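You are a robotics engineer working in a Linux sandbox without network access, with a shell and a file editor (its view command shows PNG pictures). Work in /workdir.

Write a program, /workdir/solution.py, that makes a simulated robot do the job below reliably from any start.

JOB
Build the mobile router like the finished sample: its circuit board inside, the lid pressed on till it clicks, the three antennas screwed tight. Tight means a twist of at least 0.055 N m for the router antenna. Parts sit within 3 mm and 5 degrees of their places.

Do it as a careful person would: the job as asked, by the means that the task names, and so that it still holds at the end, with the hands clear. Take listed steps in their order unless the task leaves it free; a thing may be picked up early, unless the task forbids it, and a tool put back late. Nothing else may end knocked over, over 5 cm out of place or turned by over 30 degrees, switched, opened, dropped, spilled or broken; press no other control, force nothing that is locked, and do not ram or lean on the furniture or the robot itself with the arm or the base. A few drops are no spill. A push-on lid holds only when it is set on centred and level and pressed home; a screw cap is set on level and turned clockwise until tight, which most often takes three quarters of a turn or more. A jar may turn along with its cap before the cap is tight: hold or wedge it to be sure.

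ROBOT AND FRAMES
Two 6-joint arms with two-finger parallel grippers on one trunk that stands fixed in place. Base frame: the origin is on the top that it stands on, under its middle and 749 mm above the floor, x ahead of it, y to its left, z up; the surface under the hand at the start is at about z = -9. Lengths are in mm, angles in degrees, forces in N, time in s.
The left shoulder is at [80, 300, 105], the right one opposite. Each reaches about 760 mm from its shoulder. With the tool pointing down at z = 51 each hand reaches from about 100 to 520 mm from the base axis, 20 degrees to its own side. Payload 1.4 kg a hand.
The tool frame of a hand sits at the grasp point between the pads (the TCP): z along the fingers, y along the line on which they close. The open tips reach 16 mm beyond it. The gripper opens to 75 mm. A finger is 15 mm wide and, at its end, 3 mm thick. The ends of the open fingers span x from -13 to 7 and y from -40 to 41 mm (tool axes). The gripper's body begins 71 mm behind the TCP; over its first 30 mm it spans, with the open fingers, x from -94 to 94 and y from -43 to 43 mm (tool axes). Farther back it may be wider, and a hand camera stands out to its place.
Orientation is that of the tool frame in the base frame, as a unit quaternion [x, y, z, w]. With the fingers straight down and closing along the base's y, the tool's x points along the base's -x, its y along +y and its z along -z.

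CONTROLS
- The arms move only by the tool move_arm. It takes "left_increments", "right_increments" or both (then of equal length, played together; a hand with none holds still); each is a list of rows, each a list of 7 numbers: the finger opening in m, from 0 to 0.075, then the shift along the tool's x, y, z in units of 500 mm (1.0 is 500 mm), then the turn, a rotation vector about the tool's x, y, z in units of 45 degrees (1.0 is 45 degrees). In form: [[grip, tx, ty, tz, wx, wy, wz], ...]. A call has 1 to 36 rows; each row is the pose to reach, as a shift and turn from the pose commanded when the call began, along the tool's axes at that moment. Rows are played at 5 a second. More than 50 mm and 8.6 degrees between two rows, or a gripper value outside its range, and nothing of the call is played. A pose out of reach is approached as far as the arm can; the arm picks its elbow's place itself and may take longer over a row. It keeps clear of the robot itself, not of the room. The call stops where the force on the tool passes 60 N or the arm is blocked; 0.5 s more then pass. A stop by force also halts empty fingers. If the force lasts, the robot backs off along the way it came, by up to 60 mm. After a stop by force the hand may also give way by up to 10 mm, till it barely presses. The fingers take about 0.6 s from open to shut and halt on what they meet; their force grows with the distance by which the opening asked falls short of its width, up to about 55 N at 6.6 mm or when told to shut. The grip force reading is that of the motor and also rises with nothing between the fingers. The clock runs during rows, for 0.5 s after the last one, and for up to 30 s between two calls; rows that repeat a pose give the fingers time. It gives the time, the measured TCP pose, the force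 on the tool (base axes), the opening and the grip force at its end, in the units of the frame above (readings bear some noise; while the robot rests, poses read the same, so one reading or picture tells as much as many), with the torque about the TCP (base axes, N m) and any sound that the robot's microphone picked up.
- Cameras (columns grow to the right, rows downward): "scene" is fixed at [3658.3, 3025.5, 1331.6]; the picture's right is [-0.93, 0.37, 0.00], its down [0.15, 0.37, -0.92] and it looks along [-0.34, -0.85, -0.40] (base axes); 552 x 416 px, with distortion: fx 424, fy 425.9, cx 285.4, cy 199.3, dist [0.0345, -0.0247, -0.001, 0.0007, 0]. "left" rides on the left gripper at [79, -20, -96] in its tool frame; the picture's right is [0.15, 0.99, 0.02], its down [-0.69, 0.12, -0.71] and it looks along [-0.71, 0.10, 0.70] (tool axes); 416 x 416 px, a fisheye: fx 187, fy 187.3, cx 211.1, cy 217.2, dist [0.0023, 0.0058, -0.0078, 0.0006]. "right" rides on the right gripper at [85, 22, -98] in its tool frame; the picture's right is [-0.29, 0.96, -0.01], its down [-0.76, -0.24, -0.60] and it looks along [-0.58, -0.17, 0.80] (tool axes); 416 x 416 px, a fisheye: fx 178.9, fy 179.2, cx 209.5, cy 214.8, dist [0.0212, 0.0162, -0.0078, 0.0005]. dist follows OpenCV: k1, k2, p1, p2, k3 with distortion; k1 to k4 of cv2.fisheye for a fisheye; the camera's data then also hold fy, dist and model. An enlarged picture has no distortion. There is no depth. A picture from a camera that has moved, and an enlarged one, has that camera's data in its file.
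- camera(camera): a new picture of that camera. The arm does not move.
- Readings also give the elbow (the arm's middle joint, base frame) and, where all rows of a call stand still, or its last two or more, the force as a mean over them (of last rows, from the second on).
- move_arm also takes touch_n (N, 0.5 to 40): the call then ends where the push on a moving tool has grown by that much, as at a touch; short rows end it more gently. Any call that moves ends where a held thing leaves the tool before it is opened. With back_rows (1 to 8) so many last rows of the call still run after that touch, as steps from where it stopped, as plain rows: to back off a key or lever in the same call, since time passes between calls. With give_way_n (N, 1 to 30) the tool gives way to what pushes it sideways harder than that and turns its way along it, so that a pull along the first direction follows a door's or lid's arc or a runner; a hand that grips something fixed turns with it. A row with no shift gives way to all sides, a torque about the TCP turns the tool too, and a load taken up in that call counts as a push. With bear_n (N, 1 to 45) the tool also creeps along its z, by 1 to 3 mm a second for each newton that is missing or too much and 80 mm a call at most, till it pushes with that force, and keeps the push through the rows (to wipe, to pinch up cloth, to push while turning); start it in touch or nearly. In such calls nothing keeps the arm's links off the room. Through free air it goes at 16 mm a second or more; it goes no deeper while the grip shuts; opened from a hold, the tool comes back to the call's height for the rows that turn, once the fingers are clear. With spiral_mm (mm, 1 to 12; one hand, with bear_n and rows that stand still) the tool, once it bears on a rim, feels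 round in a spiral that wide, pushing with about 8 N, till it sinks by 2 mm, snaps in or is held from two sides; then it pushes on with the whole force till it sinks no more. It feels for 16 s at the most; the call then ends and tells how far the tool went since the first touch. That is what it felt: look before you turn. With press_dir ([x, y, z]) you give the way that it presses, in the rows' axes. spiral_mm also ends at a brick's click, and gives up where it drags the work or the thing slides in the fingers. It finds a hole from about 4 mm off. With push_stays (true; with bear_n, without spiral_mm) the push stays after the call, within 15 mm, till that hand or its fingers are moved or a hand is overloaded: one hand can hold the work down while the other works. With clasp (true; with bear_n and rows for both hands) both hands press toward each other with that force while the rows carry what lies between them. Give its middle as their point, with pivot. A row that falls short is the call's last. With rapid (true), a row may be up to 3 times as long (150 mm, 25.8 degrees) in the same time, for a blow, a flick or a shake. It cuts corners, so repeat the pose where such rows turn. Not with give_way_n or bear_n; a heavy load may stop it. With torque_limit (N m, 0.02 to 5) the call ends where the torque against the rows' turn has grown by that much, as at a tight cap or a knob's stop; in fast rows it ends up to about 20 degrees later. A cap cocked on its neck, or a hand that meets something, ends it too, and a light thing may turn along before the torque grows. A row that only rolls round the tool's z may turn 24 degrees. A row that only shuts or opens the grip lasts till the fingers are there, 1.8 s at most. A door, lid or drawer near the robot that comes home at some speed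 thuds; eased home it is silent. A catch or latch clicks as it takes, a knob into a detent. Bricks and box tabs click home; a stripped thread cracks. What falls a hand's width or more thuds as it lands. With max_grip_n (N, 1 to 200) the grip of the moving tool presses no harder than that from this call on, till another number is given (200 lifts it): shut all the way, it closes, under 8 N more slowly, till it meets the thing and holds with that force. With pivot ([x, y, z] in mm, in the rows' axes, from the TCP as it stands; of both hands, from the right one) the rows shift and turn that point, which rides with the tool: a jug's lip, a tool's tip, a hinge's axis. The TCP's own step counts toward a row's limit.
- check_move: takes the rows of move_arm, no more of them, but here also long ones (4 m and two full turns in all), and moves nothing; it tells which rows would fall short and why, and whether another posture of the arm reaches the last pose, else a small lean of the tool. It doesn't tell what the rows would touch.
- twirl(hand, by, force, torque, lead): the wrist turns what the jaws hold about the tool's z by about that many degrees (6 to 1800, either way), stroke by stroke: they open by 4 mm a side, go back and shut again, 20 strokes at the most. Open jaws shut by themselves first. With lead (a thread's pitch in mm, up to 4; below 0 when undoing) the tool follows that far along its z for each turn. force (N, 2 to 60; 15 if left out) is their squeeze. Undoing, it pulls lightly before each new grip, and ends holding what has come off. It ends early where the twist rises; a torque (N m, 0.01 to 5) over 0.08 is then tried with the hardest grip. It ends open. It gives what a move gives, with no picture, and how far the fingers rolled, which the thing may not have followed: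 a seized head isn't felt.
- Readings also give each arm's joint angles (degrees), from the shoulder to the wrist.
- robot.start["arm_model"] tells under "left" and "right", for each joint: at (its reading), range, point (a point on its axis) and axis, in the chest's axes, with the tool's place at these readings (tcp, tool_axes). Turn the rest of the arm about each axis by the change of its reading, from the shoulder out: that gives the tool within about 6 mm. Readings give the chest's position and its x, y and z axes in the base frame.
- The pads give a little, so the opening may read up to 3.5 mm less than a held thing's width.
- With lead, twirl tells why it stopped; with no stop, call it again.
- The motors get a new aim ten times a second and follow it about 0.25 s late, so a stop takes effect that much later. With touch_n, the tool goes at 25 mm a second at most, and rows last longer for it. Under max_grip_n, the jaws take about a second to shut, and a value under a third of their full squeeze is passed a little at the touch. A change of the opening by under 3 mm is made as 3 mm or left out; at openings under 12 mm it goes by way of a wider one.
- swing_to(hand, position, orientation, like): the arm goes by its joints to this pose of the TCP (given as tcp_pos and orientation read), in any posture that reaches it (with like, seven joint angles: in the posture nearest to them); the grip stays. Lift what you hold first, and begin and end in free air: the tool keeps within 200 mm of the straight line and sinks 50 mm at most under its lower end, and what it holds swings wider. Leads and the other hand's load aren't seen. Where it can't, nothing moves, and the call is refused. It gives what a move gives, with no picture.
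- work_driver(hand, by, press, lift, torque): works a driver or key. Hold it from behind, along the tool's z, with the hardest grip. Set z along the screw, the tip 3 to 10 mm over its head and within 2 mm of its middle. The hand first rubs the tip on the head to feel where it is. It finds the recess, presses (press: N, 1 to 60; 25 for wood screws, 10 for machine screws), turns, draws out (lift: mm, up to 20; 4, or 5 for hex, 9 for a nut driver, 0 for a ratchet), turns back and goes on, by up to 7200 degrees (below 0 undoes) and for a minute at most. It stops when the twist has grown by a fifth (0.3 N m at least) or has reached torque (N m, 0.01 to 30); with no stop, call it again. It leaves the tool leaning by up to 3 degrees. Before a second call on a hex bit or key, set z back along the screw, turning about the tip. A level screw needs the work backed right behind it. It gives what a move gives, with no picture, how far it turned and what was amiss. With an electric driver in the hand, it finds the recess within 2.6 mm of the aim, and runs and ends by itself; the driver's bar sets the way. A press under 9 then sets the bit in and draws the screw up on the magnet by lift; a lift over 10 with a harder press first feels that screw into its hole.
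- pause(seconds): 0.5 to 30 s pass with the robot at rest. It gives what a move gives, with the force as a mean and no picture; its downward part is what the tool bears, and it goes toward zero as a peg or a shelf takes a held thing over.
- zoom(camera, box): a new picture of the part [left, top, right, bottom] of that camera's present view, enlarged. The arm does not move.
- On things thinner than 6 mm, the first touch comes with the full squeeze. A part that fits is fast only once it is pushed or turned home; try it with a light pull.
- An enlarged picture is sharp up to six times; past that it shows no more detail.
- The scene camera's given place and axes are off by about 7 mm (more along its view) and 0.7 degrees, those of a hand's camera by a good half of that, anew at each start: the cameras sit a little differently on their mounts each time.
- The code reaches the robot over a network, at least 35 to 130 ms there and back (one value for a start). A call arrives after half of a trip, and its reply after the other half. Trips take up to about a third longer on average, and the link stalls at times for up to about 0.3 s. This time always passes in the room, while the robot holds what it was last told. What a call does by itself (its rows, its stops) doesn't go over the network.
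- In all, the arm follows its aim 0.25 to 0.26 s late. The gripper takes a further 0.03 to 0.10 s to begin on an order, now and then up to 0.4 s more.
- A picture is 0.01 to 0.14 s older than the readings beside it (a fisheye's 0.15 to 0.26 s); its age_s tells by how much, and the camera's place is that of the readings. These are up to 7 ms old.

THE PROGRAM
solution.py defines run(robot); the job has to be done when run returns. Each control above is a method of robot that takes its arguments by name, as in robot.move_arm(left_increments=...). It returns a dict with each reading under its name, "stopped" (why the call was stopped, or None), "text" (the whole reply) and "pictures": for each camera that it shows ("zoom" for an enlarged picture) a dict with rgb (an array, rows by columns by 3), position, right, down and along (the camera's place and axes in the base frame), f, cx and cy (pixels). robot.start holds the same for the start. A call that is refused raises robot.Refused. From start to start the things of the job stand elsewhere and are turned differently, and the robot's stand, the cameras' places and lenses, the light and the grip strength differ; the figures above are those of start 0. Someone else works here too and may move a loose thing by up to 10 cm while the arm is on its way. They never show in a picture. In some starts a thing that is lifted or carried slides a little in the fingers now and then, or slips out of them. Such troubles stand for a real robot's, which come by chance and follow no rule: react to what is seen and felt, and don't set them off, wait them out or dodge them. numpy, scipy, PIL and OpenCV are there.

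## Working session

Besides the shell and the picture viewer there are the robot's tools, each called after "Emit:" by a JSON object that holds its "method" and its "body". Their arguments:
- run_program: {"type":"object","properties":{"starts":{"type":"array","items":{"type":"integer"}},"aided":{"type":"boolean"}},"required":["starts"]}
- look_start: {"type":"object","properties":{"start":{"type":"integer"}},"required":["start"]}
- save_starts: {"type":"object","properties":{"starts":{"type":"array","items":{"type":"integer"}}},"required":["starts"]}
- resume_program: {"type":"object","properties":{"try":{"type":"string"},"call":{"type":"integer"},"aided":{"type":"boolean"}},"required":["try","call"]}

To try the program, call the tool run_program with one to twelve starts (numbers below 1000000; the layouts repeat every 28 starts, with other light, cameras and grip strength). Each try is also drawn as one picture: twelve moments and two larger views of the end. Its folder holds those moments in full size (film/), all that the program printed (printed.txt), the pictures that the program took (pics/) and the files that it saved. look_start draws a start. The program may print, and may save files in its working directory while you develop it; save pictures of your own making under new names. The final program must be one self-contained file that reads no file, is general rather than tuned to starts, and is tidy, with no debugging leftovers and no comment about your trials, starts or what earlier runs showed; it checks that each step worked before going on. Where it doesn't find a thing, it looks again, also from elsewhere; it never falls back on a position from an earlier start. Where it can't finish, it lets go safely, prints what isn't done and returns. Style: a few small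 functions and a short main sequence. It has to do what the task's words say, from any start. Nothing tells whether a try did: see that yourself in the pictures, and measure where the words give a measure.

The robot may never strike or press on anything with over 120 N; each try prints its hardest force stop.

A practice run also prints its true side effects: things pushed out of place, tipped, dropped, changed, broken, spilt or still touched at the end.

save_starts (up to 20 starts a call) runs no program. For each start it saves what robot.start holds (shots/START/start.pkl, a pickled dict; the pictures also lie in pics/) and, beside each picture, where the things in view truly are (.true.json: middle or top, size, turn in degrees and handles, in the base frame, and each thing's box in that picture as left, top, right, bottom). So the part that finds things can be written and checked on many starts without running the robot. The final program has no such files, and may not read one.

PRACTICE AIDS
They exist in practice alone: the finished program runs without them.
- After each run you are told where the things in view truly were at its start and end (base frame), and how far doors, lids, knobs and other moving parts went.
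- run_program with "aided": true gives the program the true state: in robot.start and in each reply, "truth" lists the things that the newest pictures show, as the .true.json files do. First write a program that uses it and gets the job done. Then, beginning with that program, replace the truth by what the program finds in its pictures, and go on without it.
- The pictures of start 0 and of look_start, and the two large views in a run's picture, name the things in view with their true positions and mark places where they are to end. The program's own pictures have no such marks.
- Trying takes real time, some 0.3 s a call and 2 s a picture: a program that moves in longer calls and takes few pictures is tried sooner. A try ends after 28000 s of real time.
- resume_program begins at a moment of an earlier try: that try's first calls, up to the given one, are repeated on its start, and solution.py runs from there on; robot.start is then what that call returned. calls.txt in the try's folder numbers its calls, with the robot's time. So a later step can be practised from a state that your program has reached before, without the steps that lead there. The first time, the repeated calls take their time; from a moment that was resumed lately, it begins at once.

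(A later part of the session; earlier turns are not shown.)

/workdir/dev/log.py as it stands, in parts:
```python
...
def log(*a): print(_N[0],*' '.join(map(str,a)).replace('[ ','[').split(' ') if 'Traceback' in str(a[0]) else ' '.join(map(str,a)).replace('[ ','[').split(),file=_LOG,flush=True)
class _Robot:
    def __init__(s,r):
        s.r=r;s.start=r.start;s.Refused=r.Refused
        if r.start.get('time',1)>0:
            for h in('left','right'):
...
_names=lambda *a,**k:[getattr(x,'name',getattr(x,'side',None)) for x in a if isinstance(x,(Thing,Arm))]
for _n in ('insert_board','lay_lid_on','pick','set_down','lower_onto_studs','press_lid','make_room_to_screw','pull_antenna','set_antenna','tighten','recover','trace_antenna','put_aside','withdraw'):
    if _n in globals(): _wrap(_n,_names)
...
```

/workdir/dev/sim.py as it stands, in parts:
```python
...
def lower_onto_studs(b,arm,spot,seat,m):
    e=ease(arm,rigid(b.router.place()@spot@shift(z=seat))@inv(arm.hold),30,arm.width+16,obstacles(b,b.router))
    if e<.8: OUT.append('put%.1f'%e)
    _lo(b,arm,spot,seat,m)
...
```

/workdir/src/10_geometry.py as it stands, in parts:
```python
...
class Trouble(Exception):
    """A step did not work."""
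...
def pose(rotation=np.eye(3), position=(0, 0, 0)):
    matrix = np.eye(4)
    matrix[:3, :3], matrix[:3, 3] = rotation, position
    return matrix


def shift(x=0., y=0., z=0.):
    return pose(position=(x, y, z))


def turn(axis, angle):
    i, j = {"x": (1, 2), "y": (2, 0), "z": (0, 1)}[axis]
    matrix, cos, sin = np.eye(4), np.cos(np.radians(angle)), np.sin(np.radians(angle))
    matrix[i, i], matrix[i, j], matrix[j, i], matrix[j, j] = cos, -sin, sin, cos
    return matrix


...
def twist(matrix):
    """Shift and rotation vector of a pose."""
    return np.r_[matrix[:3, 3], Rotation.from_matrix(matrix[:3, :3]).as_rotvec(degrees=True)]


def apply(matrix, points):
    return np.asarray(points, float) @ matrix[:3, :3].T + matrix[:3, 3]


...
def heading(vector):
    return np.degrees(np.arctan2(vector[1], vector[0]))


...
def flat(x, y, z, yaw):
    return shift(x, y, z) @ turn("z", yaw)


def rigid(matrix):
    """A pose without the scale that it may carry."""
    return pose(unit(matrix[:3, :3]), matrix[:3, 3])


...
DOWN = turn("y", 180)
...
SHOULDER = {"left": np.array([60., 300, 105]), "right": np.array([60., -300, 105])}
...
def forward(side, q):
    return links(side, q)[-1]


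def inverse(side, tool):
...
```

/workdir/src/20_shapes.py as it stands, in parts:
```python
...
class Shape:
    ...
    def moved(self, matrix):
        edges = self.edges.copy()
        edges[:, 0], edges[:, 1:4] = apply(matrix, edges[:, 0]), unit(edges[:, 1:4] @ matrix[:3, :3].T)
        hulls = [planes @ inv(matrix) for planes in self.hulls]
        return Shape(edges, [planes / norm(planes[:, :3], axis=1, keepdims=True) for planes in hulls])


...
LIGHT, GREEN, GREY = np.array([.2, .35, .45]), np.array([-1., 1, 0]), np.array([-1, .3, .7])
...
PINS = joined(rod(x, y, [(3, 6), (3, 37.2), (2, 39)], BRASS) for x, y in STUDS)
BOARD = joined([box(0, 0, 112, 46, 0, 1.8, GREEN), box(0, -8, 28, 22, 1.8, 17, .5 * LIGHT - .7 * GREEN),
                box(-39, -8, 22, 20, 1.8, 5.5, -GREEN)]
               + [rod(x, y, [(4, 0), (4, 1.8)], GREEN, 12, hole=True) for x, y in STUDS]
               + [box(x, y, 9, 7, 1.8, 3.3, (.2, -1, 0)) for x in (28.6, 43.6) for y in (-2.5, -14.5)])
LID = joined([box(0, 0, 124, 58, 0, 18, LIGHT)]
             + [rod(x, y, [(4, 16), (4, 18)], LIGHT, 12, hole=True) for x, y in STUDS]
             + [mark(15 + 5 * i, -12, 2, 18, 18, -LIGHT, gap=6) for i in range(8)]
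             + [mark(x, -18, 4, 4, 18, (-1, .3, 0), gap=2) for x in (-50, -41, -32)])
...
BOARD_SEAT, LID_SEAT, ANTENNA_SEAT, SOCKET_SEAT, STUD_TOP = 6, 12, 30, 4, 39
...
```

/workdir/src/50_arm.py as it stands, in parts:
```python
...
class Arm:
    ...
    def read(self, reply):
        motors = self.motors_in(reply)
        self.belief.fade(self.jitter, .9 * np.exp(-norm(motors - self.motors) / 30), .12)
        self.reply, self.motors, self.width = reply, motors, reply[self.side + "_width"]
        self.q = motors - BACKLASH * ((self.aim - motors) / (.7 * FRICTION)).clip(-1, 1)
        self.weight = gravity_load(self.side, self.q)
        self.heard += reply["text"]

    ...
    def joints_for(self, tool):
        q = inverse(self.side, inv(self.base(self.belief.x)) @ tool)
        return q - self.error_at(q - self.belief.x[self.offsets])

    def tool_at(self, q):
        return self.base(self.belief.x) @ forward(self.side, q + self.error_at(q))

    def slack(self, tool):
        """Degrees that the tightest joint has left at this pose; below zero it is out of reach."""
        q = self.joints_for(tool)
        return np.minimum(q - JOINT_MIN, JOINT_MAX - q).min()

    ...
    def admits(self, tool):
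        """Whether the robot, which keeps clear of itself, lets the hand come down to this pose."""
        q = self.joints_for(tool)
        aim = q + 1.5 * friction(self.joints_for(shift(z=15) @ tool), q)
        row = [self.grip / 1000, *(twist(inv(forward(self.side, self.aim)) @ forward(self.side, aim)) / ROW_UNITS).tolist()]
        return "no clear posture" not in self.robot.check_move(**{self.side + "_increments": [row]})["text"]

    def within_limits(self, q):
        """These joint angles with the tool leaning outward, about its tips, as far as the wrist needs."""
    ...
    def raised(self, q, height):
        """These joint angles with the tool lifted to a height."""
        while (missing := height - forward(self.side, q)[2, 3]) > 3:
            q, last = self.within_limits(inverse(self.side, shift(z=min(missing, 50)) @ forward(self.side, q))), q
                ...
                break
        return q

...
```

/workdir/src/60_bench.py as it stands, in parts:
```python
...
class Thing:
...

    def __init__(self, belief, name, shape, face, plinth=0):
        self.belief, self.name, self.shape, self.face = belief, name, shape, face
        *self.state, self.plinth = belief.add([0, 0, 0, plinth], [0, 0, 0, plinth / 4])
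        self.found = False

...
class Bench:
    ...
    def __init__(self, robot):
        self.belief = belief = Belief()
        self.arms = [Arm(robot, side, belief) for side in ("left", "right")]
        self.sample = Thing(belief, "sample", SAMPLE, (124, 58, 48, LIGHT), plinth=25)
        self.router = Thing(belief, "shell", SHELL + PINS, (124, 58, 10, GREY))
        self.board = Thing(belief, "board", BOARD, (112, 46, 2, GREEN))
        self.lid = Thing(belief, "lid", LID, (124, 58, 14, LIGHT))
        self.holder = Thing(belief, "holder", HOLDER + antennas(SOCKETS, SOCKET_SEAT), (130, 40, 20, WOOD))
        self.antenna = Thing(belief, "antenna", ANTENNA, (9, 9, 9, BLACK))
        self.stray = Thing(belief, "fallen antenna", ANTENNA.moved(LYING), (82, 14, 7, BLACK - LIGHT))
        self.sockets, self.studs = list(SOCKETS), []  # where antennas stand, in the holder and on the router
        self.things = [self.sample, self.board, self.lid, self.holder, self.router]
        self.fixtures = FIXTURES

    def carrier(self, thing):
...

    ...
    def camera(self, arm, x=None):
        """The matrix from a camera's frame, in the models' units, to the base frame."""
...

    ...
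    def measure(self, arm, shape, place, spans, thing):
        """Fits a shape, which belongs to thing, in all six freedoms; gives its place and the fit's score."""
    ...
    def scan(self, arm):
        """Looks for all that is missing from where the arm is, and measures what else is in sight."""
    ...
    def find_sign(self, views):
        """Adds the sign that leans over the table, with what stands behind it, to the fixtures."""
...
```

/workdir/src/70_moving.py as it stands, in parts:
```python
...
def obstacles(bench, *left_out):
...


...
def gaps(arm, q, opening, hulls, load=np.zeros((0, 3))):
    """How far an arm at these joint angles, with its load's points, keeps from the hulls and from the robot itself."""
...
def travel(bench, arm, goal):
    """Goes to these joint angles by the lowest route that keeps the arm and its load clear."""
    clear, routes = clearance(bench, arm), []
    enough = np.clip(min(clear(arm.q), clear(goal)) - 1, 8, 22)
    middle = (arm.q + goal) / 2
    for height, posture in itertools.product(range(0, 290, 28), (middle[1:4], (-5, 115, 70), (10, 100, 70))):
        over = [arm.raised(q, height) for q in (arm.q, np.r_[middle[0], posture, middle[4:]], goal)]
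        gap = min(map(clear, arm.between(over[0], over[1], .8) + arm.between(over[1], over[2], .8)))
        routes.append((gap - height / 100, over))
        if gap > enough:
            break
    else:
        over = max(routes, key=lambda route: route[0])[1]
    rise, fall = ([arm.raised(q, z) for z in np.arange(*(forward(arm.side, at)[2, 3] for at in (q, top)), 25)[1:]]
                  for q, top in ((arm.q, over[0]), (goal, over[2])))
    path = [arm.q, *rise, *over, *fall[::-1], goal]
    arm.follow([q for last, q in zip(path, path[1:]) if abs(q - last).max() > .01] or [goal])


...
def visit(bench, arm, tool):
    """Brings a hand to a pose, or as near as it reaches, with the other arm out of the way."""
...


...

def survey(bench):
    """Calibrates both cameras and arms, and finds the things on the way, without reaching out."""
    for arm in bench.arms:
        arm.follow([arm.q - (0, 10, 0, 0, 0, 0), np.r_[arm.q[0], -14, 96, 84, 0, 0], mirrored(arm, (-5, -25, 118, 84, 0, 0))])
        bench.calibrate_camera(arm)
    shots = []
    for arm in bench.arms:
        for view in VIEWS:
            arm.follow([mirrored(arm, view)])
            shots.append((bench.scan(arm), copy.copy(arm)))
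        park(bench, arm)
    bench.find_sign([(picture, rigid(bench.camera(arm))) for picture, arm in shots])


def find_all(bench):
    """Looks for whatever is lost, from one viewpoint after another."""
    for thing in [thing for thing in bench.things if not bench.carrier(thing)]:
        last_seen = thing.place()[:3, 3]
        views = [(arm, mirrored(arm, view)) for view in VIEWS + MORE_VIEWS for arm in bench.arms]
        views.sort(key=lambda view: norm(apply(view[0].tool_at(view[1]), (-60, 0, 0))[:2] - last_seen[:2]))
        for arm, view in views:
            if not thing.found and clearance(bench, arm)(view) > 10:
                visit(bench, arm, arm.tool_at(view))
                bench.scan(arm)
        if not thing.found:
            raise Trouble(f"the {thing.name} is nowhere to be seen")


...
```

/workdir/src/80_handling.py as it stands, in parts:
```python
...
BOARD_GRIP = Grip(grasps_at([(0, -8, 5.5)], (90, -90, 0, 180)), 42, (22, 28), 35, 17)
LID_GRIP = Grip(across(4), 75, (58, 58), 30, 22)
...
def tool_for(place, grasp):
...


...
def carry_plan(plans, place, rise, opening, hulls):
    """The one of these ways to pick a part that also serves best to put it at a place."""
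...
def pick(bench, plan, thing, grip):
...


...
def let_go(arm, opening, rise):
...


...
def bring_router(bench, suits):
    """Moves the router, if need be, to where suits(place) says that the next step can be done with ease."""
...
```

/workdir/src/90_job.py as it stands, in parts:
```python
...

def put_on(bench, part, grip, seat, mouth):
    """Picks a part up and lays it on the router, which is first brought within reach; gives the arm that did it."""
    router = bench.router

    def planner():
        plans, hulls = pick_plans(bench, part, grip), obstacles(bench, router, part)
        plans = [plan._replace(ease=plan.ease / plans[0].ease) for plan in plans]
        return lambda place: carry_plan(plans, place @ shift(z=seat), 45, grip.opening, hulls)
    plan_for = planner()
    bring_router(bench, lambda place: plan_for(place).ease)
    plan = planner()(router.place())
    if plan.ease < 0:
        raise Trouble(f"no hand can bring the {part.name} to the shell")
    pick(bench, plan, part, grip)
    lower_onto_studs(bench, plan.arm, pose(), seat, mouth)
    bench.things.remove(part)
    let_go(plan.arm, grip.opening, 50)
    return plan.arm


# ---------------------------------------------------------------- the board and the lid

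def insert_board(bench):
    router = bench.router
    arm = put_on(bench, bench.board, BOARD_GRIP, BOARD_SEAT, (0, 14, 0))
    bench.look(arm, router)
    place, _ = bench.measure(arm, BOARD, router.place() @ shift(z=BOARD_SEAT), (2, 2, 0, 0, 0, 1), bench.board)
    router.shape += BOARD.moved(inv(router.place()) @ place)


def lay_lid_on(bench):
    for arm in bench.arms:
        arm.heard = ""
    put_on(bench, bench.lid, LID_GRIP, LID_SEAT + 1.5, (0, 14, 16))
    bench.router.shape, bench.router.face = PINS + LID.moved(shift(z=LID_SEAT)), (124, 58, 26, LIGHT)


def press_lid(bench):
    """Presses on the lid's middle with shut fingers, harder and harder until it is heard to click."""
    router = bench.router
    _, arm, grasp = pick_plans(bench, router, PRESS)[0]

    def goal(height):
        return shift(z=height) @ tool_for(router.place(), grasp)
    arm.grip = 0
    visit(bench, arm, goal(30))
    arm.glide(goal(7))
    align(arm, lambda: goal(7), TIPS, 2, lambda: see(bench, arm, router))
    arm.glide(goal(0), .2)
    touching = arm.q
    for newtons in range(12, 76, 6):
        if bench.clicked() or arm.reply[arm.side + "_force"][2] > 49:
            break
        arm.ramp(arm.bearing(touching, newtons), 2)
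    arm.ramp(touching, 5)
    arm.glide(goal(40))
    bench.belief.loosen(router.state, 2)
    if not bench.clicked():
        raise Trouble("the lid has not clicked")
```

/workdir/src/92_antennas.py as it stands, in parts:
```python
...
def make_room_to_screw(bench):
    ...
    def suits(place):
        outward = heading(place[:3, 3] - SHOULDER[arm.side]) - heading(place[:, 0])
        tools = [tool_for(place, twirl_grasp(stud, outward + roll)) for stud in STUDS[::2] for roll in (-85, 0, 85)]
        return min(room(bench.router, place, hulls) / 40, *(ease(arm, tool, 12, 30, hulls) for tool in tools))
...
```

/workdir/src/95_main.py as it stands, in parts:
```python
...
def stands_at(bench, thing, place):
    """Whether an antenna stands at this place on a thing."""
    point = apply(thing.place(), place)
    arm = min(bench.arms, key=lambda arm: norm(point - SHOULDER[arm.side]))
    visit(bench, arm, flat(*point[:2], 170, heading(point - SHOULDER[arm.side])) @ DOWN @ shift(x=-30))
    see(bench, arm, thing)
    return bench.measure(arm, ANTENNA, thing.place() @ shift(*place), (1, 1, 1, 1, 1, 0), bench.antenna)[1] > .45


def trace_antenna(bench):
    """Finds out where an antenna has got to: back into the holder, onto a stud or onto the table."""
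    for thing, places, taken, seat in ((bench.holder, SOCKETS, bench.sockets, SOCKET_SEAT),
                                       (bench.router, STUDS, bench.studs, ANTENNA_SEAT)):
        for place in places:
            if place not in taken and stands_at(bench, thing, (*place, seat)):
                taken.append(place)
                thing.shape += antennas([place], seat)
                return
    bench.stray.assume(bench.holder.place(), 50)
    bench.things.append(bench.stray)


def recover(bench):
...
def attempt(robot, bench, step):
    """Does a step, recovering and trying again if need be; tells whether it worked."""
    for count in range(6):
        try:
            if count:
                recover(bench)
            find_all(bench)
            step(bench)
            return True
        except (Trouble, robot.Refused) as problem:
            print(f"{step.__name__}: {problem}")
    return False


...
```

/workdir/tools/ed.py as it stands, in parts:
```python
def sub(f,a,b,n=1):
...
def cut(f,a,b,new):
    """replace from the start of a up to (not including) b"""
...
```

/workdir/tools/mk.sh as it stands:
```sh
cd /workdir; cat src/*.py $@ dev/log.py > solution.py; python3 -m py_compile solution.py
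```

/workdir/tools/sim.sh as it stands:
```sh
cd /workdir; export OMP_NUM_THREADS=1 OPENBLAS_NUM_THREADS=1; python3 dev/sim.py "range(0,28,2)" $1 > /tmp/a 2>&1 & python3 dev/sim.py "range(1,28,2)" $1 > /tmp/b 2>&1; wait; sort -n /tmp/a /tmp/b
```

```bash
cd /workdir && cat tools/ed.py tools/sum.py tools/lg.sh && cat > /tmp/e.py <<'E'
exec(open('/workdir/tools/ed.py').read())
sub('70_moving','''    middle = (arm.q + goal) / 2
    for height, posture in itertools.product(range(0, 290, 28), (middle[1:4], (-5, 115, 70), (10, 100, 70))):
        over = [arm.raised(q, height) for q in (arm.q, np.r_[middle[0], posture, middle[4:]], goal)]
''','''    middle = (arm.q + goal) / 2
    start, midway, end = (forward(arm.side, q) for q in (arm.q, middle, goal))
    vias = [middle, arm.within_limits(inverse(arm.side, pose(midway[:3, :3], (start + end)[:3, 3] / 2)))]
    vias += [np.r_[middle[0], posture, middle[4:]] for posture in ((-5, 115, 70), (10, 100, 70))]
    for height, via in itertools.product(range(0, 290, 28), vias):
        over = [arm.raised(q, height) for q in (arm.q, via, goal)]
''')
sub('92_antennas','for roll in (-85, 0, 85)]','for roll in range(-88, 89, 44)]')
sub('70_moving','''    bench.find_sign([(picture, rigid(bench.camera(arm))) for picture, arm in shots])
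''','''    bench.find_sign([(picture, rigid(bench.camera(arm))) for picture, arm in shots])
    find_all(bench)
''')
sub('70_moving','''        if not thing.found:
            raise Trouble(f"the {thing.name} is nowhere''','''        if not thing.found and thing is not bench.sample:
            raise Trouble(f"the {thing.name} is nowhere''')
E
python3 /tmp/e.py; sh tools/sim.sh 1 | cut -c1-170
```

```text
def sub(f,a,b,n=1):
    f='/workdir/'+f;s=open(f).read()
    assert s.count(a)>=1,('missing',f,a[:60])
    assert n==0 or s.count(a)==n,('count',s.count(a),f,a[:60])
    open(f,'w').write(s.replace(a,b))
def cut(f,a,b,new):
    """replace from the start of a up to (not including) b"""
    f='/workdir/'+f;s=open(f).read();i=s.index(a);j=s.index(b,i+len(a)) if b else len(s)
    open(f,'w').write(s[:i]+new+s[j:])
import sys,glob,re,numpy as np
# sum.py RUN : one block per start with what is unusual
for d in sorted(glob.glob(f'/workdir/runs/{sys.argv[1]}_start*'),key=lambda d:int(d.split('start')[-1])):
    L=[l.rstrip() for l in open(d+'/log.txt')];out=[];tw=[];tot=0;free=[];sc={};ms=[];dips=0;al=0
    for l in L:
        w=l.split()
        if len(w)<2: continue
        if w[1]=='stroke':
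            t=list(map(int,w[4:]));tot+=float(w[3])
            if float(w[3])<25: tw.append(f'{w[2]}{tot:.0f}:{last[-2:]}{t}'.replace(' ',''));tot=0
            elif min(t[-2:])<11: free+=t[:-3]
            last=t
        elif w[1]=='look':
            m=re.search(r'(\w+) (True|False) ([\d.]+)/(\d+)',l)
            if m[2]=='True' and int(m[4])>60: sc.setdefault(m[1],[]).append(float(m[3]))
        elif w[1]=='measure':
            ms.append(float(w[2]));v=np.array(l.split('[')[1].rstrip(' ]').split(),float)
            if abs(v[:3]).max()>3 or abs(v[3:5]).max()>3: out.append(f'{w[0]} slid {w[2]} {v[:5].round().astype(int)}')
        elif w[1]=='dip': dips+=1
        elif w[1]=='aligned': al+=int(w[4])>=32
        elif 'TROUBLE' in l or 'Error' in l or ('heard' in l and 'snap' not in l) : out.append(l[:110])
    print(d.split('start')[-1],f'calls {L[-1].split()[0]} dips {dips} unaligned {al} moves {sum("set_down" in l for l in L)} free {max(free+[0])} low',*[f'{k[0]}{min(v):.2f}' for k,v in sc.items()],f'm{min(ms+[1]):.2f}',*tw)
    for o in out[:int(sys.argv[2]) if len(sys.argv)>2 else 8]: print('    ',o)
# lg.sh run from to [pattern-to-drop]
awk -v a=$2 -v b=$3 '($1>=a && $1<=b) || $1+0==0' /workdir/runs/$1/log.txt | grep -v "${4:-look.*True}" | cut -c1-170
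0 bo:l li:r sh:l >(184,-48) ho:l TRAVEL-1(goal 31) l235 ho:l l235 ho:l l235 7s
1 bo:r li:r sh:l >(328,72) ho:l l235 ho:l l235 ho:l0.9 l235 7s
2 bo:r li:r sh:r0.8 >(184,-48) ho:l l235 ho:l l235 ho:l l235 12s
3 bo:l sh:r0.9 >(160,96) li:r ho:l l250 ho:l l240 ho:l l245 6s
4 bo:r0.9 li:r sh:l >(208,-24) ho:l l235 ho:l l240 ho:l l235 12s
5 bo:l li:l ho:l l235 ho:l l235 ho:l l235 7s
6 bo:r li:r sh:l >(232,-24) ho:l l240 ho:l l235 ho:l l235 10s
7 sh:l >(328,-24) bo:r li:l sh:l >(208,-24) ho:l l235 ho:l l235 ho:l l235 10s
8 bo:r li:r sh:r >(208,-24) ho:l l235 ho:l l240 ho:l l235 11s
9 TROUBLE no hand can get at the board 0s
10 bo:r li:l sh:l >(304,144) ho:l l240 ho:l l235 ho:l l235 10s
11 bo:r li:l sh:l >(280,48) ho:l l235 ho:l l235 ho:l l235 10s
12 sh:l0.1 >(208,216) bo:l li:l ho:l l245 ho:l l250 ho:l l245 6s
13 bo:r li:r sh:r >(232,24) ho:l l240 ho:l l235 ho:l l235 12s
14 bo:r li:r sh:l >(208,-48) ho:l l235 ho:l l235 ho:l l235 9s
15 bo:r li:r sh:l >(304,24) ho:l l235 ho:l l235 ho:l l235 7s
16 bo:r li:r0.8 put0.8 sh:l >(184,-24) ho:l TRAVEL-4(goal 30) l235 ho:l l240 ho:l l235 10s
17 sh:r >(376,-120) bo:r0.4 li:r sh:r >(256,-24) ho:l l235 ho:l l235 ho:l l235 10s
18 bo:r li:r ho:l l240 ho:l l235 ho:l l235 7s
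19 bo:r li:r0.8 sh:r >(208,-48) ho:l l235 ho:l l235 ho:l l235 13s
20 bo:r li:r sh:l >(208,-24) ho:l l235 ho:l l235 ho:l l235 12s
21 bo:l sh:l >(304,-72) li:l sh:l >(184,0) ho:l l240 ho:l l240 ho:l l235 13s
22 bo:l li:r ho:l l240 ho:l l240 ho:l l240 8s
23 bo:r li:r sh:l >(256,24) ho:l l240 ho:l l235 ho:l l235 8s
24 bo:r li:r sh:l >(184,-24) ho:l l235 ho:l l240 ho:l l235 10s
25 sh:r >(160,0) bo:r li:r sh:l >(160,0) ho:l l240 ho:l l235 ho:l TRAVEL-2(goal 31) l235 9s
26 bo:r li:r ho:l l235 ho:l l235 ho:l l235 8s
27 bo:r li:l sh:l >(280,72) ho:l l235 ho:l l235 ho:l l235 9sTraceback (most recent call last):
  File "/tmp/e.py", line 2, in <module>
    sub('70_moving','''    middle = (arm.q + goal) / 2
    ~~~^^^^^^^^^^^^^^^^^^^^^^^^^^^^^^^^^^^^^^^^^^^^^^^
        for height, posture in itertools.product(range(0, 290, 28), (middle[1:4], (-5, 115, 70), (10, 100, 70))):
        ^^^^^^^^^^^^^^^^^^^^^^^^^^^^^^^^^^^^^^^^^^^^^^^^^^^^^^^^^^^^^^^^^^^^^^^^^^^^^^^^^^^^^^^^^^^^^^^^^^^^^^^^^
    ...<6 lines>...
            over = [arm.raised(q, height) for q in (arm.q, via, goal)]
            ^^^^^^^^^^^^^^^^^^^^^^^^^^^^^^^^^^^^^^^^^^^^^^^^^^^^^^^^^^
    ''')
    ^^^^
  File "<string>", line 2, in sub
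FileNotFoundError: [Errno 2] No such file or directory: '/workdir/70_moving'
```

```bash
cd /workdir && sed -i "s#f='/workdir/'+f;#f='/workdir/'+(f if '/' in f else 'src/'+f+'.py');#" tools/ed.py && cat >> /tmp/e.py <<'E'
cut('90_job','def put_on(','# ---------------------------------------------------------------- the board and','''def hover(bench, point):
    """Brings the nearer empty hand to where it looks down on a point."""
    arm = min(bench.arms, key=lambda arm: (bool(arm.load), norm(point - SHOULDER[arm.side])))
    hulls, arm.grip = obstacles(bench), 75
    tools = [flat(*point[:2], z, yaw) @ DOWN @ shift(x=-30) for z in (110, 140, 170) for yaw in range(0, 360, 30)]
    tools = [arm.tool_at(arm.within_limits(arm.joints_for(tool))) for tool in tools]
    visit(bench, arm, max(tools, key=lambda tool: min(20, *gaps(arm, arm.joints_for(tool), 75, hulls))
                          - abs(arm.joints_for(tool)[5]) / 50))
    return arm


def lies_on_router(bench, arm, part):
    """Whether the board or the lid is seen to lie in its place; if so, it counts as part of the router from now on."""
    home = bench.router.place() @ shift(z=part.seat)
    place, score = bench.measure(arm, part.shape, home, (5, 5, 3, 3, 3, 3), part)
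    off = twist(inv(home) @ place)
    if score > .55 and norm(off[:3]) < 8 and norm(off[3:]) < 6:
        bench.things.remove(part)
    return part not in bench.things


def put_on(bench, part, grip, mouth):
    """Picks a part up and lays it on the router, which is first brought within reach."""
    router = bench.router

    def planner():
        plans, hulls = pick_plans(bench, part, grip), obstacles(bench, router, part)
        plans = [plan._replace(ease=plan.ease / plans[0].ease) for plan in plans]
        return lambda place: carry_plan(plans, place @ shift(z=part.seat), 45, grip.opening, hulls)
    plan_for = planner()
    bring_router(bench, lambda place: plan_for(place).ease)
    plan = planner()(router.place())
    if plan.ease < 0:
        raise Trouble(f"no hand can bring the {part.name} to the shell")
    pick(bench, plan, part, grip)
    lower_onto_studs(bench, plan.arm, pose(), part.seat, mouth)
    let_go(plan.arm, grip.opening, 50)
    if not lies_on_router(bench, plan.arm, part):
        raise Trouble(f"the {part.name} does not lie in its place")


''')
cut('90_job','def insert_board(','def press_lid','''def insert_board(bench):
    if bench.board in bench.things:
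        put_on(bench, bench.board, BOARD_GRIP, (0, 14, 0))
    bench.router.shape += BOARD.moved(shift(z=BOARD_SEAT))


def lay_lid_on(bench):
    if bench.lid in bench.things:
        put_on(bench, bench.lid, LID_GRIP, (0, 14, 16))
    bench.router.shape, bench.router.face = PINS + LID.moved(shift(z=LID_SEAT)), (124, 58, 26, LIGHT)


''')
sub('60_bench','''face, plinth=0):
        self.belief, self.name, self.shape, self.face = belief, name, shape, face
''','''face, plinth=0, seat=None):
        self.belief, self.name, self.shape, self.face, self.seat = belief, name, shape, face, seat
''')
sub('60_bench','(112, 46, 2, GREEN))','(112, 46, 2, GREEN), seat=BOARD_SEAT)')
sub('60_bench','(124, 58, 14, LIGHT))','(124, 58, 14, LIGHT), seat=LID_SEAT + 1.5)')
sub('95_main','''    point = apply(thing.place(), place)
    arm = min(bench.arms, key=lambda arm: norm(point - SHOULDER[arm.side]))
    visit(bench, arm, flat(*point[:2], 170, heading(point - SHOULDER[arm.side])) @ DOWN @ shift(x=-30))
''','''    arm = hover(bench, apply(thing.place(), place))
''')
sub('95_main','''    bench.things.append(bench.stray)
''','''    bench.things.append(bench.stray)
    find_all(bench)
''')
sub('95_main','''        bench.scan(arm)
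    find_all(bench)
''','''        bench.scan(arm)
    for part in [thing for thing in bench.things if thing.seat][:1]:
        if bench.router.found and not part.found and not bench.carrier(part):
            lies_on_router(bench, hover(bench, bench.router.place()[:3, 3]), part)
    find_all(bench)
''')
sub('95_main','''            find_all(bench)
            step(bench)''','''            step(bench)''')
sub('95_main','''    survey(bench)
    steps = [insert_board,''','''    steps = [survey, insert_board,''')
sub('dev/log.py',"'put_aside','withdraw')","'put_aside','withdraw','lies_on_router','stands_at','pick_up_stray')")
open('/workdir/dev/e33.py','w').write('''
_pp0=pick_plans
def pick_plans(bench,thing,grip):
    try: return _pp0(bench,thing,grip)
    except Trouble:
        hulls=obstacles(bench,thing)
        for arm in bench.arms:
            for (yaw,lean) in itertools.product((90,-90,0,180),(0,12,-12,25,-25,38,-38)):
                t=tool_for(thing.place(),shift(0,-8,5.5)@turn('z',yaw)@DOWN@turn('y',lean))
                if arm.slack(t)>0: log('ADM',arm.side[0],yaw,lean,np.round(gaps(arm,arm.joints_for(t),42,hulls)),arm.admits(t))
        raise SystemError
''')
E
python3 /tmp/e.py; sh tools/sim.sh 1 | grep 'TRAV\|TROUB\|!\|0\.[0-4]\|rror'| cut -c1-170; sh tools/mk.sh dev/e33.py
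```

```text
9 TROUBLE no hand can get at the board 0s
12 sh:l0.1 >(208,216) bo:l li:l ho:l l245 ho:l l250 ho:l l245 6s
17 sh:r >(376,-120) bo:r0.4 li:r sh:r >(256,-24) ho:l l235 ho:l l235 ho:l l235 12s
```

```bash
cd /workdir && cat > /tmp/e.py <<'E'
exec(open('/workdir/tools/ed.py').read())
sub('90_job','''def lay_lid_on(bench):
''','''def lay_lid_on(bench):
    for arm in bench.arms:
        arm.heard = ""
''')
E
python3 /tmp/e.py; sh tools/mk.sh dev/e33.py
```

```text
(no output)
```

Emit:
{"method": "run_program", "body": {"starts": [0,1,3,7,9,11,12,13,14,15,17,18]}}

```text
start 0: the program ran to its end; ended at 1245 s after 1043 calls; force stops 0; side effects: none; picture: runs/033_start0/film.png
truly, at the start (base frame, mm): router bottom shell middle [111.0, -151.0, 11.0], turned 12.0 degrees; router circuit board middle [277.0, -19.0, 0.0], turned 51.0 degrees; router lid middle [420.0, -294.0, 1.0], turned -87.0 degrees; antenna holder middle [207.0, 168.0, 4.0], turned -123.0 degrees
truly, at the end (base frame, mm): router bottom shell middle [201.0, -32.0, 11.0], turned -27.0 degrees; router lid middle [201.0, -32.0, 13.0], turned -27.0 degrees; router antenna middle [170.0, 0.0, 64.0], turned -82.0 degrees; router antenna middle [208.0, -19.0, 64.0], turned 28.0 degrees; router antenna middle [246.0, -39.0, 64.0], turned 31.0 degrees; antenna holder middle [210.0, 166.0, 4.0], turned -123.0 degrees
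press_lid: the right arm stopped: out of reach
tighten: the shell is not where it was
tighten: the shell is not where it was
tighten: the shell is not where it was
tighten: the shell is not where it was
The router is built.

start 1: the program ran to its end; ended at 1348 s after 1146 calls; force stops 0; side effects: none; picture: runs/033_start1/film.png
truly, at the start (base frame, mm): router bottom shell middle [348.0, 45.0, 20.0], turned 139.0 degrees; router circuit board middle [213.0, -168.0, 9.0], turned -164.0 degrees; router lid middle [408.0, -130.0, 9.0], turned -40.0 degrees
truly, at the end (base frame, mm): router bottom shell middle [257.0, 74.0, 20.0], turned 14.0 degrees; router lid middle [257.0, 74.0, 22.0], turned 13.0 degrees; router antenna middle [254.0, 88.0, 74.0], turned 168.0 degrees; router antenna middle [296.0, 98.0, 74.0], turned 15.0 degrees; router antenna middle [212.0, 77.0, 74.0], turned -102.0 degrees; antenna holder middle [86.0, 81.0, 12.0], turned -80.0 degrees
lay_lid_on: the right arm stopped: the lid slipped out
tighten: the shell is not where it was
tighten: the shell is not where it was
set_antenna: the antenna does not go onto the studs
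The router is built.

start 3: the program did not end by itself; ended at 119 s after 137 calls; force stops 0; side effects: mr base is still touched; picture: runs/033_start3/film.png
truly, at the start (base frame, mm): router bottom shell middle [129.0, 92.0, 17.0], turned 54.0 degrees; router circuit board middle [269.0, 58.0, 6.0], turned 50.0 degrees; router lid middle [335.0, -229.0, 6.0], turned 140.0 degrees; router antenna middle [303.0, 312.0, 43.0], turned 30.0 degrees; router antenna middle [318.0, 269.0, 43.0], turned 162.0 degrees; router antenna middle [334.0, 226.0, 43.0], turned 159.0 degrees; antenna holder middle [318.0, 269.0, 9.0], turned -70.0 degrees
truly, at the end (base frame, mm): router bottom shell middle [174.0, 93.0, 30.0], turned -6.0 degrees; router circuit board middle [174.0, 92.0, 25.0], turned -6.0 degrees; router lid middle [335.0, -229.0, 6.0], turned 140.0 degrees; router antenna middle [303.0, 312.0, 43.0], turned 30.0 degrees; router antenna middle [318.0, 269.0, 43.0], turned 162.0 degrees; router antenna middle [334.0, 226.0, 43.0], turned 159.0 degrees; antenna holder middle [318.0, 269.0, 9.0], turned -70.0 degrees

start 7: the program ran to its end; ended at 1214 s after 1021 calls; force stops 0; side effects: none; picture: runs/033_start7/film.png
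truly, at the start (base frame, mm): router bottom shell middle [323.0, -31.0, 16.0], turned -179.0 degrees; router circuit board middle [359.0, -259.0, 5.0], turned -39.0 degrees; router lid middle [101.0, -125.0, 5.0], turned -163.0 degrees; router antenna middle [225.0, 133.0, 41.0], turned -27.0 degrees; router antenna middle [256.0, 101.0, 41.0], turned 100.0 degrees; router antenna middle [288.0, 69.0, 41.0], turned -148.0 degrees; antenna holder middle [256.0, 101.0, 8.0], turned -46.0 degrees
truly, at the end (base frame, mm): router bottom shell middle [192.0, 9.0, 16.0], turned 167.0 degrees; router lid middle [192.0, 9.0, 17.0], turned 166.0 degrees; router antenna middle [189.0, -4.0, 68.0], turned 97.0 degrees; router antenna middle [148.0, 5.0, 68.0], turned 137.0 degrees; router antenna middle [230.0, -14.0, 68.0], turned -141.0 degrees; antenna holder middle [257.0, 100.0, 8.0], turned -46.0 degrees
lay_lid_on: the lid does not go onto the studs
tighten: the shell is not where it was
The router is built.

start 9: the program ran to its end; ended at 57 s after 76 calls; force stops 0; side effects: none; picture: runs/033_start9/film.png
truly, at the start (base frame, mm): router bottom shell middle [299.0, -229.0, 10.0], turned 173.0 degrees; router lid middle [252.0, -50.0, 0.0], turned 86.0 degrees
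truly, at the end (base frame, mm): router bottom shell middle [299.0, -229.0, 10.0], turned 173.0 degrees; router circuit board middle [79.0, -164.0, 0.0], turned -31.0 degrees; router lid middle [252.0, -50.0, 0.0], turned 86.0 degrees; router antenna middle [91.0, 44.0, 35.0], turned 45.0 degrees; antenna holder middle [91.0, 1.0, 3.0], turned -91.0 degrees
CRASH SystemError()

start 11: the program ran to its end; ended at 862 s after 648 calls; force stops 0; side effects: none; picture: runs/033_start11/film.png
truly, at the start (base frame, mm): router bottom shell middle [319.0, -8.0, 18.0], turned -168.0 degrees; router circuit board middle [323.0, -164.0, 7.0], turned -100.0 degrees; router lid middle [148.0, -3.0, 8.0], turned 84.0 degrees; router antenna middle [275.0, 180.0, 43.0], turned 36.0 degrees; antenna holder middle [245.0, 147.0, 11.0], turned -133.0 degrees
truly, at the end (base frame, mm): router bottom shell middle [319.0, -11.0, 18.0], turned -169.0 degrees; router circuit board middle [318.0, -9.0, 28.0], turned -169.0 degrees; router lid middle [148.0, -3.0, 8.0], turned 84.0 degrees; router antenna middle [275.0, 180.0, 43.0], turned 36.0 degrees; antenna holder middle [245.0, 147.0, 11.0], turned -133.0 degrees
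insert_board: the board does not lie in its place
insert_board: the board is nowhere to be seen
insert_board: the board is nowhere to be seen
insert_board: the board is nowhere to be seen
insert_board: the board is nowhere to be seen
insert_board: the board is nowhere to be seen
Not done: insert_board, lay_lid_on, press_lid, make_room_to_screw, set_antenna, tighten, set_antenna, tighten, set_antenna, tighten

start 12: the program ran to its end; ended at 1036 s after 766 calls; force stops 0; side effects: none; picture: runs/033_start12/film.png
truly, at the start (base frame, mm): router bottom shell middle [161.0, 222.0, 18.0], turned -98.0 degrees; router circuit board middle [282.0, -86.0, 7.0], turned -129.0 degrees; router lid middle [351.0, 168.0, 8.0], turned -28.0 degrees; router antenna middle [463.0, 360.0, 45.0], turned 132.0 degrees; router antenna middle [443.0, 319.0, 45.0], turned -38.0 degrees; router antenna middle [422.0, 278.0, 45.0], turned 68.0 degrees; antenna holder middle [443.0, 319.0, 11.0], turned -117.0 degrees
truly, at the end (base frame, mm): router bottom shell middle [216.0, 218.0, 18.0], turned -138.0 degrees; router circuit board middle [216.0, 218.0, 13.0], turned -138.0 degrees; router lid middle [216.0, 218.0, 20.0], turned -139.0 degrees; router antenna middle [193.0, 179.0, 72.0], turned -135.0 degrees; router antenna middle [225.0, 208.0, 72.0], turned 13.0 degrees; router antenna middle [257.0, 236.0, 72.0], turned 89.0 degrees; antenna holder middle [444.0, 318.0, 11.0], turned -117.0 degrees
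The router is built.

start 13: the program ran to its end; ended at 1186 s after 1052 calls; force stops 1, the hardest at 84 N; side effects: none; picture: runs/033_start13/film.png
truly, at the start (base frame, mm): router bottom shell middle [165.0, -44.0, 13.0], turned 159.0 degrees; router circuit board middle [317.0, 52.0, 1.0], turned -4.0 degrees; router lid middle [238.0, -182.0, 1.0], turned 169.0 degrees; antenna holder middle [164.0, 133.0, 5.0], turned -109.0 degrees
truly, at the end (base frame, mm): router bottom shell middle [227.0, 6.0, 13.0], turned -14.0 degrees; router lid middle [227.0, 6.0, 14.0], turned -14.0 degrees; router antenna middle [274.0, 9.0, 68.0], turned 30.0 degrees; router antenna middle [187.0, 31.0, 68.0], turned -99.0 degrees; router antenna middle [230.0, 20.0, 68.0], turned -12.0 degrees; antenna holder middle [165.0, 132.0, 5.0], turned -109.0 degrees
insert_board: the board does not lie in its place
lay_lid_on: the lid is not where it was
press_lid: the left arm stopped: stopped in row 2 (left hand): the force on the tool passed its limit at 84 N (the readings are from after the stop); the commanded pose is now the measured one
tighten: the shell is not where it was
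tighten: the shell is not where it was
tighten: the shell is not where it was
The router is built.

start 14: the program ran to its end; ended at 978 s after 801 calls; force stops 0; side effects: none; picture: runs/033_start14/film.png
truly, at the start (base frame, mm): router bottom shell middle [245.0, -64.0, 19.0], turned 135.0 degrees; router circuit board middle [295.0, -306.0, 8.0], turned 5.0 degrees; router lid middle [438.0, -32.0, 8.0], turned 119.0 degrees
truly, at the end (base frame, mm): router bottom shell middle [176.0, -2.0, 19.0], turned -119.0 degrees; router lid middle [176.0, -2.0, 20.0], turned -119.0 degrees; router antenna middle [168.0, -44.0, 70.0], turned -155.0 degrees; router antenna middle [188.0, -8.0, 70.0], turned -101.0 degrees; router antenna middle [208.0, 28.0, 70.0], turned -161.0 degrees; antenna holder middle [214.0, 105.0, 11.0], turned -62.0 degrees
lay_lid_on: the lid is not where it was
tighten: the shell is not where it was
The router is built.

start 15: the program ran to its end; ended at 58 s after 67 calls; force stops 0; side effects: none; picture: runs/033_start15/film.png
truly, at the start (base frame, mm): router bottom shell middle [346.0, -31.0, 14.0], turned -1.0 degrees; router circuit board middle [312.0, -209.0, 3.0], turned 25.0 degrees; router lid middle [138.0, -29.0, 4.0], turned 72.0 degrees; router antenna middle [309.0, 173.0, 40.0], turned -70.0 degrees; router antenna middle [272.0, 145.0, 40.0], turned -67.0 degrees; router antenna middle [236.0, 117.0, 40.0], turned 111.0 degrees; antenna holder middle [272.0, 145.0, 7.0], turned -142.0 degrees
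truly, at the end (base frame, mm): router bottom shell middle [346.0, -31.0, 14.0], turned -1.0 degrees; router circuit board middle [312.0, -209.0, 3.0], turned 25.0 degrees; router lid middle [138.0, -29.0, 4.0], turned 72.0 degrees; router antenna middle [309.0, 173.0, 40.0], turned -70.0 degrees; router antenna middle [272.0, 145.0, 40.0], turned -67.0 degrees; router antenna middle [236.0, 117.0, 40.0], turned 111.0 degrees; antenna holder middle [272.0, 145.0, 7.0], turned -142.0 degrees
CRASH SystemError()

start 17: the program ran to its end; ended at 1208 s after 1171 calls; force stops 0; side effects: none; picture: runs/033_start17/film.png
truly, at the start (base frame, mm): 
truly, at the end (base frame, mm): router bottom shell middle [258.0, -6.0, 14.0], turned -22.0 degrees; router lid middle [258.0, -6.0, 15.0], turned -22.0 degrees; router antenna middle [303.0, -9.0, 67.0], turned 179.0 degrees; router antenna middle [263.0, 7.0, 67.0], turned -161.0 degrees; router antenna middle [223.0, 23.0, 67.0], turned 28.0 degrees; antenna holder middle [174.0, 60.0, 6.0], turned -127.0 degrees
insert_board: the right fingers missed
insert_board: the right fingers missed
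insert_board: the right fingers missed
insert_board: the right fingers missed
insert_board: the right fingers missed
tighten: the shell is not where it was
The router is built.

start 18: the program ran to its end; ended at 888 s after 664 calls; force stops 0; side effects: none; picture: runs/033_start18/film.png
truly, at the start (base frame, mm): router bottom shell middle [208.0, -13.0, 19.0], turned 7.0 degrees; router circuit board middle [315.0, -181.0, 7.0], turned -122.0 degrees; router lid middle [173.0, -173.0, 8.0], turned -32.0 degrees; router antenna middle [271.0, 255.0, 46.0], turned -159.0 degrees; router antenna middle [277.0, 207.0, 46.0], turned -48.0 degrees; router antenna middle [284.0, 160.0, 46.0], turned -26.0 degrees; antenna holder middle [277.0, 207.0, 11.0], turned -83.0 degrees
truly, at the end (base frame, mm): router bottom shell middle [208.0, -14.0, 19.0], turned 7.0 degrees; router lid middle [224.0, -49.0, 20.0], turned 13.0 degrees; router antenna middle [271.0, 255.0, 46.0], turned -159.0 degrees; router antenna middle [277.0, 207.0, 46.0], turned -48.0 degrees; router antenna middle [284.0, 160.0, 46.0], turned -26.0 degrees; antenna holder middle [277.0, 207.0, 11.0], turned -83.0 degrees
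lay_lid_on: the right arm stopped: the lid slipped out
lay_lid_on: the lid is nowhere to be seen
lay_lid_on: the lid is nowhere to be seen
lay_lid_on: the lid is nowhere to be seen
lay_lid_on: the lid is nowhere to be seen
lay_lid_on: the lid is nowhere to be seen
Not done: lay_lid_on, press_lid, make_room_to_screw, set_antenna, tighten, set_antenna, tighten, set_antenna, tighten
```

```bash
cd /workdir && python3 tools/sum.py 033 7 | cut -c1-150; ls runs/033_start3; tail -3 runs/033_start3/printed.txt; tail -5 runs/033_start3/log.txt | cut -c1-200; tail -2 runs/033_start3/calls.txt | cut -c1-200
```

```text
0 calls 1043 dips 7 unaligned 0 moves 1 free 6 low b0.81 s0.87 l0.99 s0.81 h0.96 m0.75 l1098:[32,25][34,35] l1100:[32,45][27,27] l1096:[24,31][23,23]
     295 TROUBLE the right arm stopped: out of reach
     820 TROUBLE the shell is not where it was
     875 TROUBLE the shell is not where it was
     930 TROUBLE the shell is not where it was
     981 TROUBLE the shell is not where it was
1 calls 1146 dips 14 unaligned 1 moves 1 free 8 low b0.74 s0.69 s0.86 l0.99 h0.85 m0.72 l1334:[14,17][7,14,9,15,11] l1322:[15,17][10,14,21] l1326:[15,
     164 TROUBLE the right arm stopped: the lid slipped out
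     379 TROUBLE the shell is not where it was
     450 TROUBLE the shell is not where it was
     870 TROUBLE the antenna does not go onto the studs
3 calls 136 dips 1 unaligned 0 moves 1 free 0 low b0.73 s0.61 l1.00 m0.56
     63 slid 0.90 [ 1  0 -1 -3  0]
     83 slid 0.96 [0 3 0 2 0]
7 calls 1021 dips 13 unaligned 0 moves 3 free 7 low s0.86 s0.67 b0.83 l0.98 h0.86 m0.72 l1004:[21,17][12,18] l1004:[25,24][16,21] l1010:[25,30][20,28]
     91 slid 0.90 [ 0  0 -4 -2  0]
     293 TROUBLE the lid does not go onto the studs
     385 slid 0.97 [ 1  0 -3  0 -4]
     540 TROUBLE the shell is not where it was
9 calls 76 dips 0 unaligned 0 moves 0 free 0 low s0.86 l0.97 s0.93 m1.00
         raise SystemError
11 calls 648 dips 1 unaligned 0 moves 0 free 0 low l0.99 s0.58 s0.83 b0.71 m0.32
     97 slid 0.32 [-3  6  0  8  3]
     97 TROUBLE the board does not lie in its place
     110 slid 0.34 [-3  0  1  3  4]
     207 TROUBLE the board is nowhere to be seen
     317 TROUBLE the board is nowhere to be seen
     328 slid 0.32 [-2 -1  1  3  3]
     427 TROUBLE the board is nowhere to be seen
12 calls 766 dips 5 unaligned 0 moves 1 free 8 low l0.97 b0.79 s0.56 h0.89 m0.76 l1042:[29,27][20,29] l1044:[32,42][22,39] l1044:[11,20][20,21]
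     150 slid 0.81 [ 0  8 -1  0  0]
     180 slid 1.00 [ 0 -5  1  0  0]
13 calls 1052 dips 5 unaligned 0 moves 1 free 6 low b0.77 s0.56 s0.80 l1.00 h0.76 m0.43 l954:[20,25][18,22] l958:[13,16][8,16,15] l8:[16,15][13,16] r9
     108 slid 0.43 [ 1  3 -1  2 -1]
     108 TROUBLE the board does not lie in its place
     160 TROUBLE the lid is not where it was
     220 slid 0.99 [1 3 2 2 0]
     247 TROUBLE the left arm stopped: stopped in row 2 (left hand): the force on the tool passed its limit at 84 N
     643 TROUBLE the shell is not where it was
     678 TROUBLE the shell is not where it was
14 calls 801 dips 5 unaligned 0 moves 1 free 4 low s0.61 s0.85 b0.82 l0.98 h0.91 m0.72 l1002:[14,18][11,22,15] l998:[20,21][16,25] l1002:[18,19][6,12,
     117 TROUBLE the lid is not where it was
     769 TROUBLE the shell is not where it was
15 calls 67 dips 0 unaligned 0 moves 0 free 0 low s0.89 l0.78 s0.75 m1.00
         raise SystemError
17 calls 1171 dips 5 unaligned 0 moves 2 free 7 low s0.88 s0.76 l1.00 b0.78 h0.89 m0.76 l1060:[32,37][41,41] l1068:[38,58][37,45] l1066:[21,32][26,38]
     118 TROUBLE the right fingers missed
     176 TROUBLE the right fingers missed
     230 TROUBLE the right fingers missed
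     289 TROUBLE the right fingers missed
     352 TROUBLE the right fingers missed
     421 slid 0.84 [1 5 0 0 0]
     715 TROUBLE the shell is not where it was
18 calls 664 dips 1 unaligned 0 moves 0 free 0 low s0.64 s0.86 b0.73 l1.00 m0.25
     77 slid 0.42 [-2 -4 -2  2  4]
     78 slid 0.91 [  0   0 -11  -1   0]
     169 slid 0.36 [-3 -2 -1  2  4]
     170 slid 1.00 [  0  -1 -14  -1   0]
     175 TROUBLE the right arm stopped: the lid slipped out
     188 slid 0.26 [ 6 -5  0  3  0]
     271 TROUBLE the lid is nowhere to be seen
calls.txt
film
film.png
log.txt
pics
printed.txt
solution.py
130 look l shell True 0.71/375 [111 97 54] d [0.1 -0.2 -0.2]
130 aligned 1 calls 11 [0.4 -1.2 0.1 0. 0.7 -0.1]
134 measure 0.62 [0.2 1.3 -0.5 0.3 -0.1 -0.4]
134 >> set_down ['left']
136 measure 0.56 [-0. -0.3 0.4 -0.5 -0. 0.1]
136 118.9 s zoom
137 119.1 s zoom
```

```bash
cd /workdir && grep ADM runs/033_start9/log.txt | cut -d' ' -f3- | tr -d '[].' | tr '\n' ';'; echo; sh tools/lg.sh 033_start15 20 70 ADM | grep -v '^ ' | tail -22; sh tools/lg.sh 033_start11 70 98 xx
```

```text
l -90 0 -14 -35 False;l -90 -12  5 -17 False;l -90 -25  9 -11 True;l -90 -38 10 -5 True;l 0 0 -1 -23 False;l 0 -12  1 -21 False;l 0 -25 -0 -18 False;l 0 -38 -10 -15 False;l 180 12 -13 -11 False;l 180 25 8 -9 False;l 180 38 -6 -7 False;r 90 0 -9 -33 False;r 90 12  1 -22 True;r 90 -12 -26 -31 False;r 90 25 -1 -12 True;r 90 38 -4 -10 True;r 0 0 -1 -31 False;r 0 12 -3 -32 False;r 0 -12  1 -32 False;r 0 25 -3 -30 False;r 0 38 -2 -29 False;r 180 0  6 -29 False;r 180 12  7 -27 False;r 180 -12  6 -31 False;r 180 25 -5 -25 False;r 180 -25  3 -32 False;r 180 38  9 -25 False;r 180 -38  0 -32 False;
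55 check_move None ['every row is in reach']
56 check_move None ['every row is in reach']
57 check_move None ['every row is in reach']
58 check_move None ['every row is in reach']
59 check_move None ['every row is in reach']
60 check_move None ['every row is in reach']
61 check_move None ['every row is in reach']
62 check_move None ['every row is in reach']
63 check_move None ['every row is in reach']
64 check_move None ['every row is in reach']
65 check_move None ['every row is in reach']
66 check_move None ['every row is in reach']
67 check_move None ['every row is in reach']
67 Traceback (most recent call last):
<run_path>.Trouble: no hand can get at the board

During handling of the above exception, another exception occurred:

Traceback (most recent call last):
SystemError

67 cpu 5.129382054
71 look r board True 0.85/176 [320 -165 -100] d [0. -0. -0.]
71 aligned 1 calls 3 [-0. 1. -0.3 -0.1 -0.1 0.2]
75 measure 0.81 [0.1 -0.8 0.2 -0.1 -0. 0.1]
75 >> lower_onto_studs ['right']
77 measure 0.94 [-0. 0.1 -0.1 -0.1 0.1 -0. ]
79 look r shell True 0.95/293 [317 -9 -169] d [0.1 0.1 -0. ]
81 measure 0.95 [-0. 0. -0. 0.2 0.1 0. ]
82 look r shell True 0.94/122 [317 -9 -169] d [0.1 -0.1 0. ]
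84 look r shell True 0.90/112 [317 -9 -169] d [-0. -0. -0.1]
84 aligned 2.5 calls 3 [-0.9 1.2 0.5 -0.2 0.1 -0.1]
86 look r shell True 0.96/109 [317 -9 -169] d [0.1 0. 0.1]
88 look r shell True 0.97/112 [317 -9 -169] d [-0.1 -0. -0.1]
90 look r shell True 0.96/105 [317 -9 -169] d [-0. -0. -0.]
90 aligned 0.5 calls 5 [0.3 -0.4 1.1 -0.8 -0.2 -0.2]
91 dip 9.1 [-1.4 -0.4 -11. ] [-0.7, -1.1, 1.0]
92 measure 0.93 [-0.1 0. -0. -0.1 0. -0. ]
96 >> lies_on_router ['right', 'board']
97 measure 0.32 [-3.4 5.9 0.4 7.5 3.4 -0.2]
97 TROUBLE the board does not lie in its place
97 >> recover []
```

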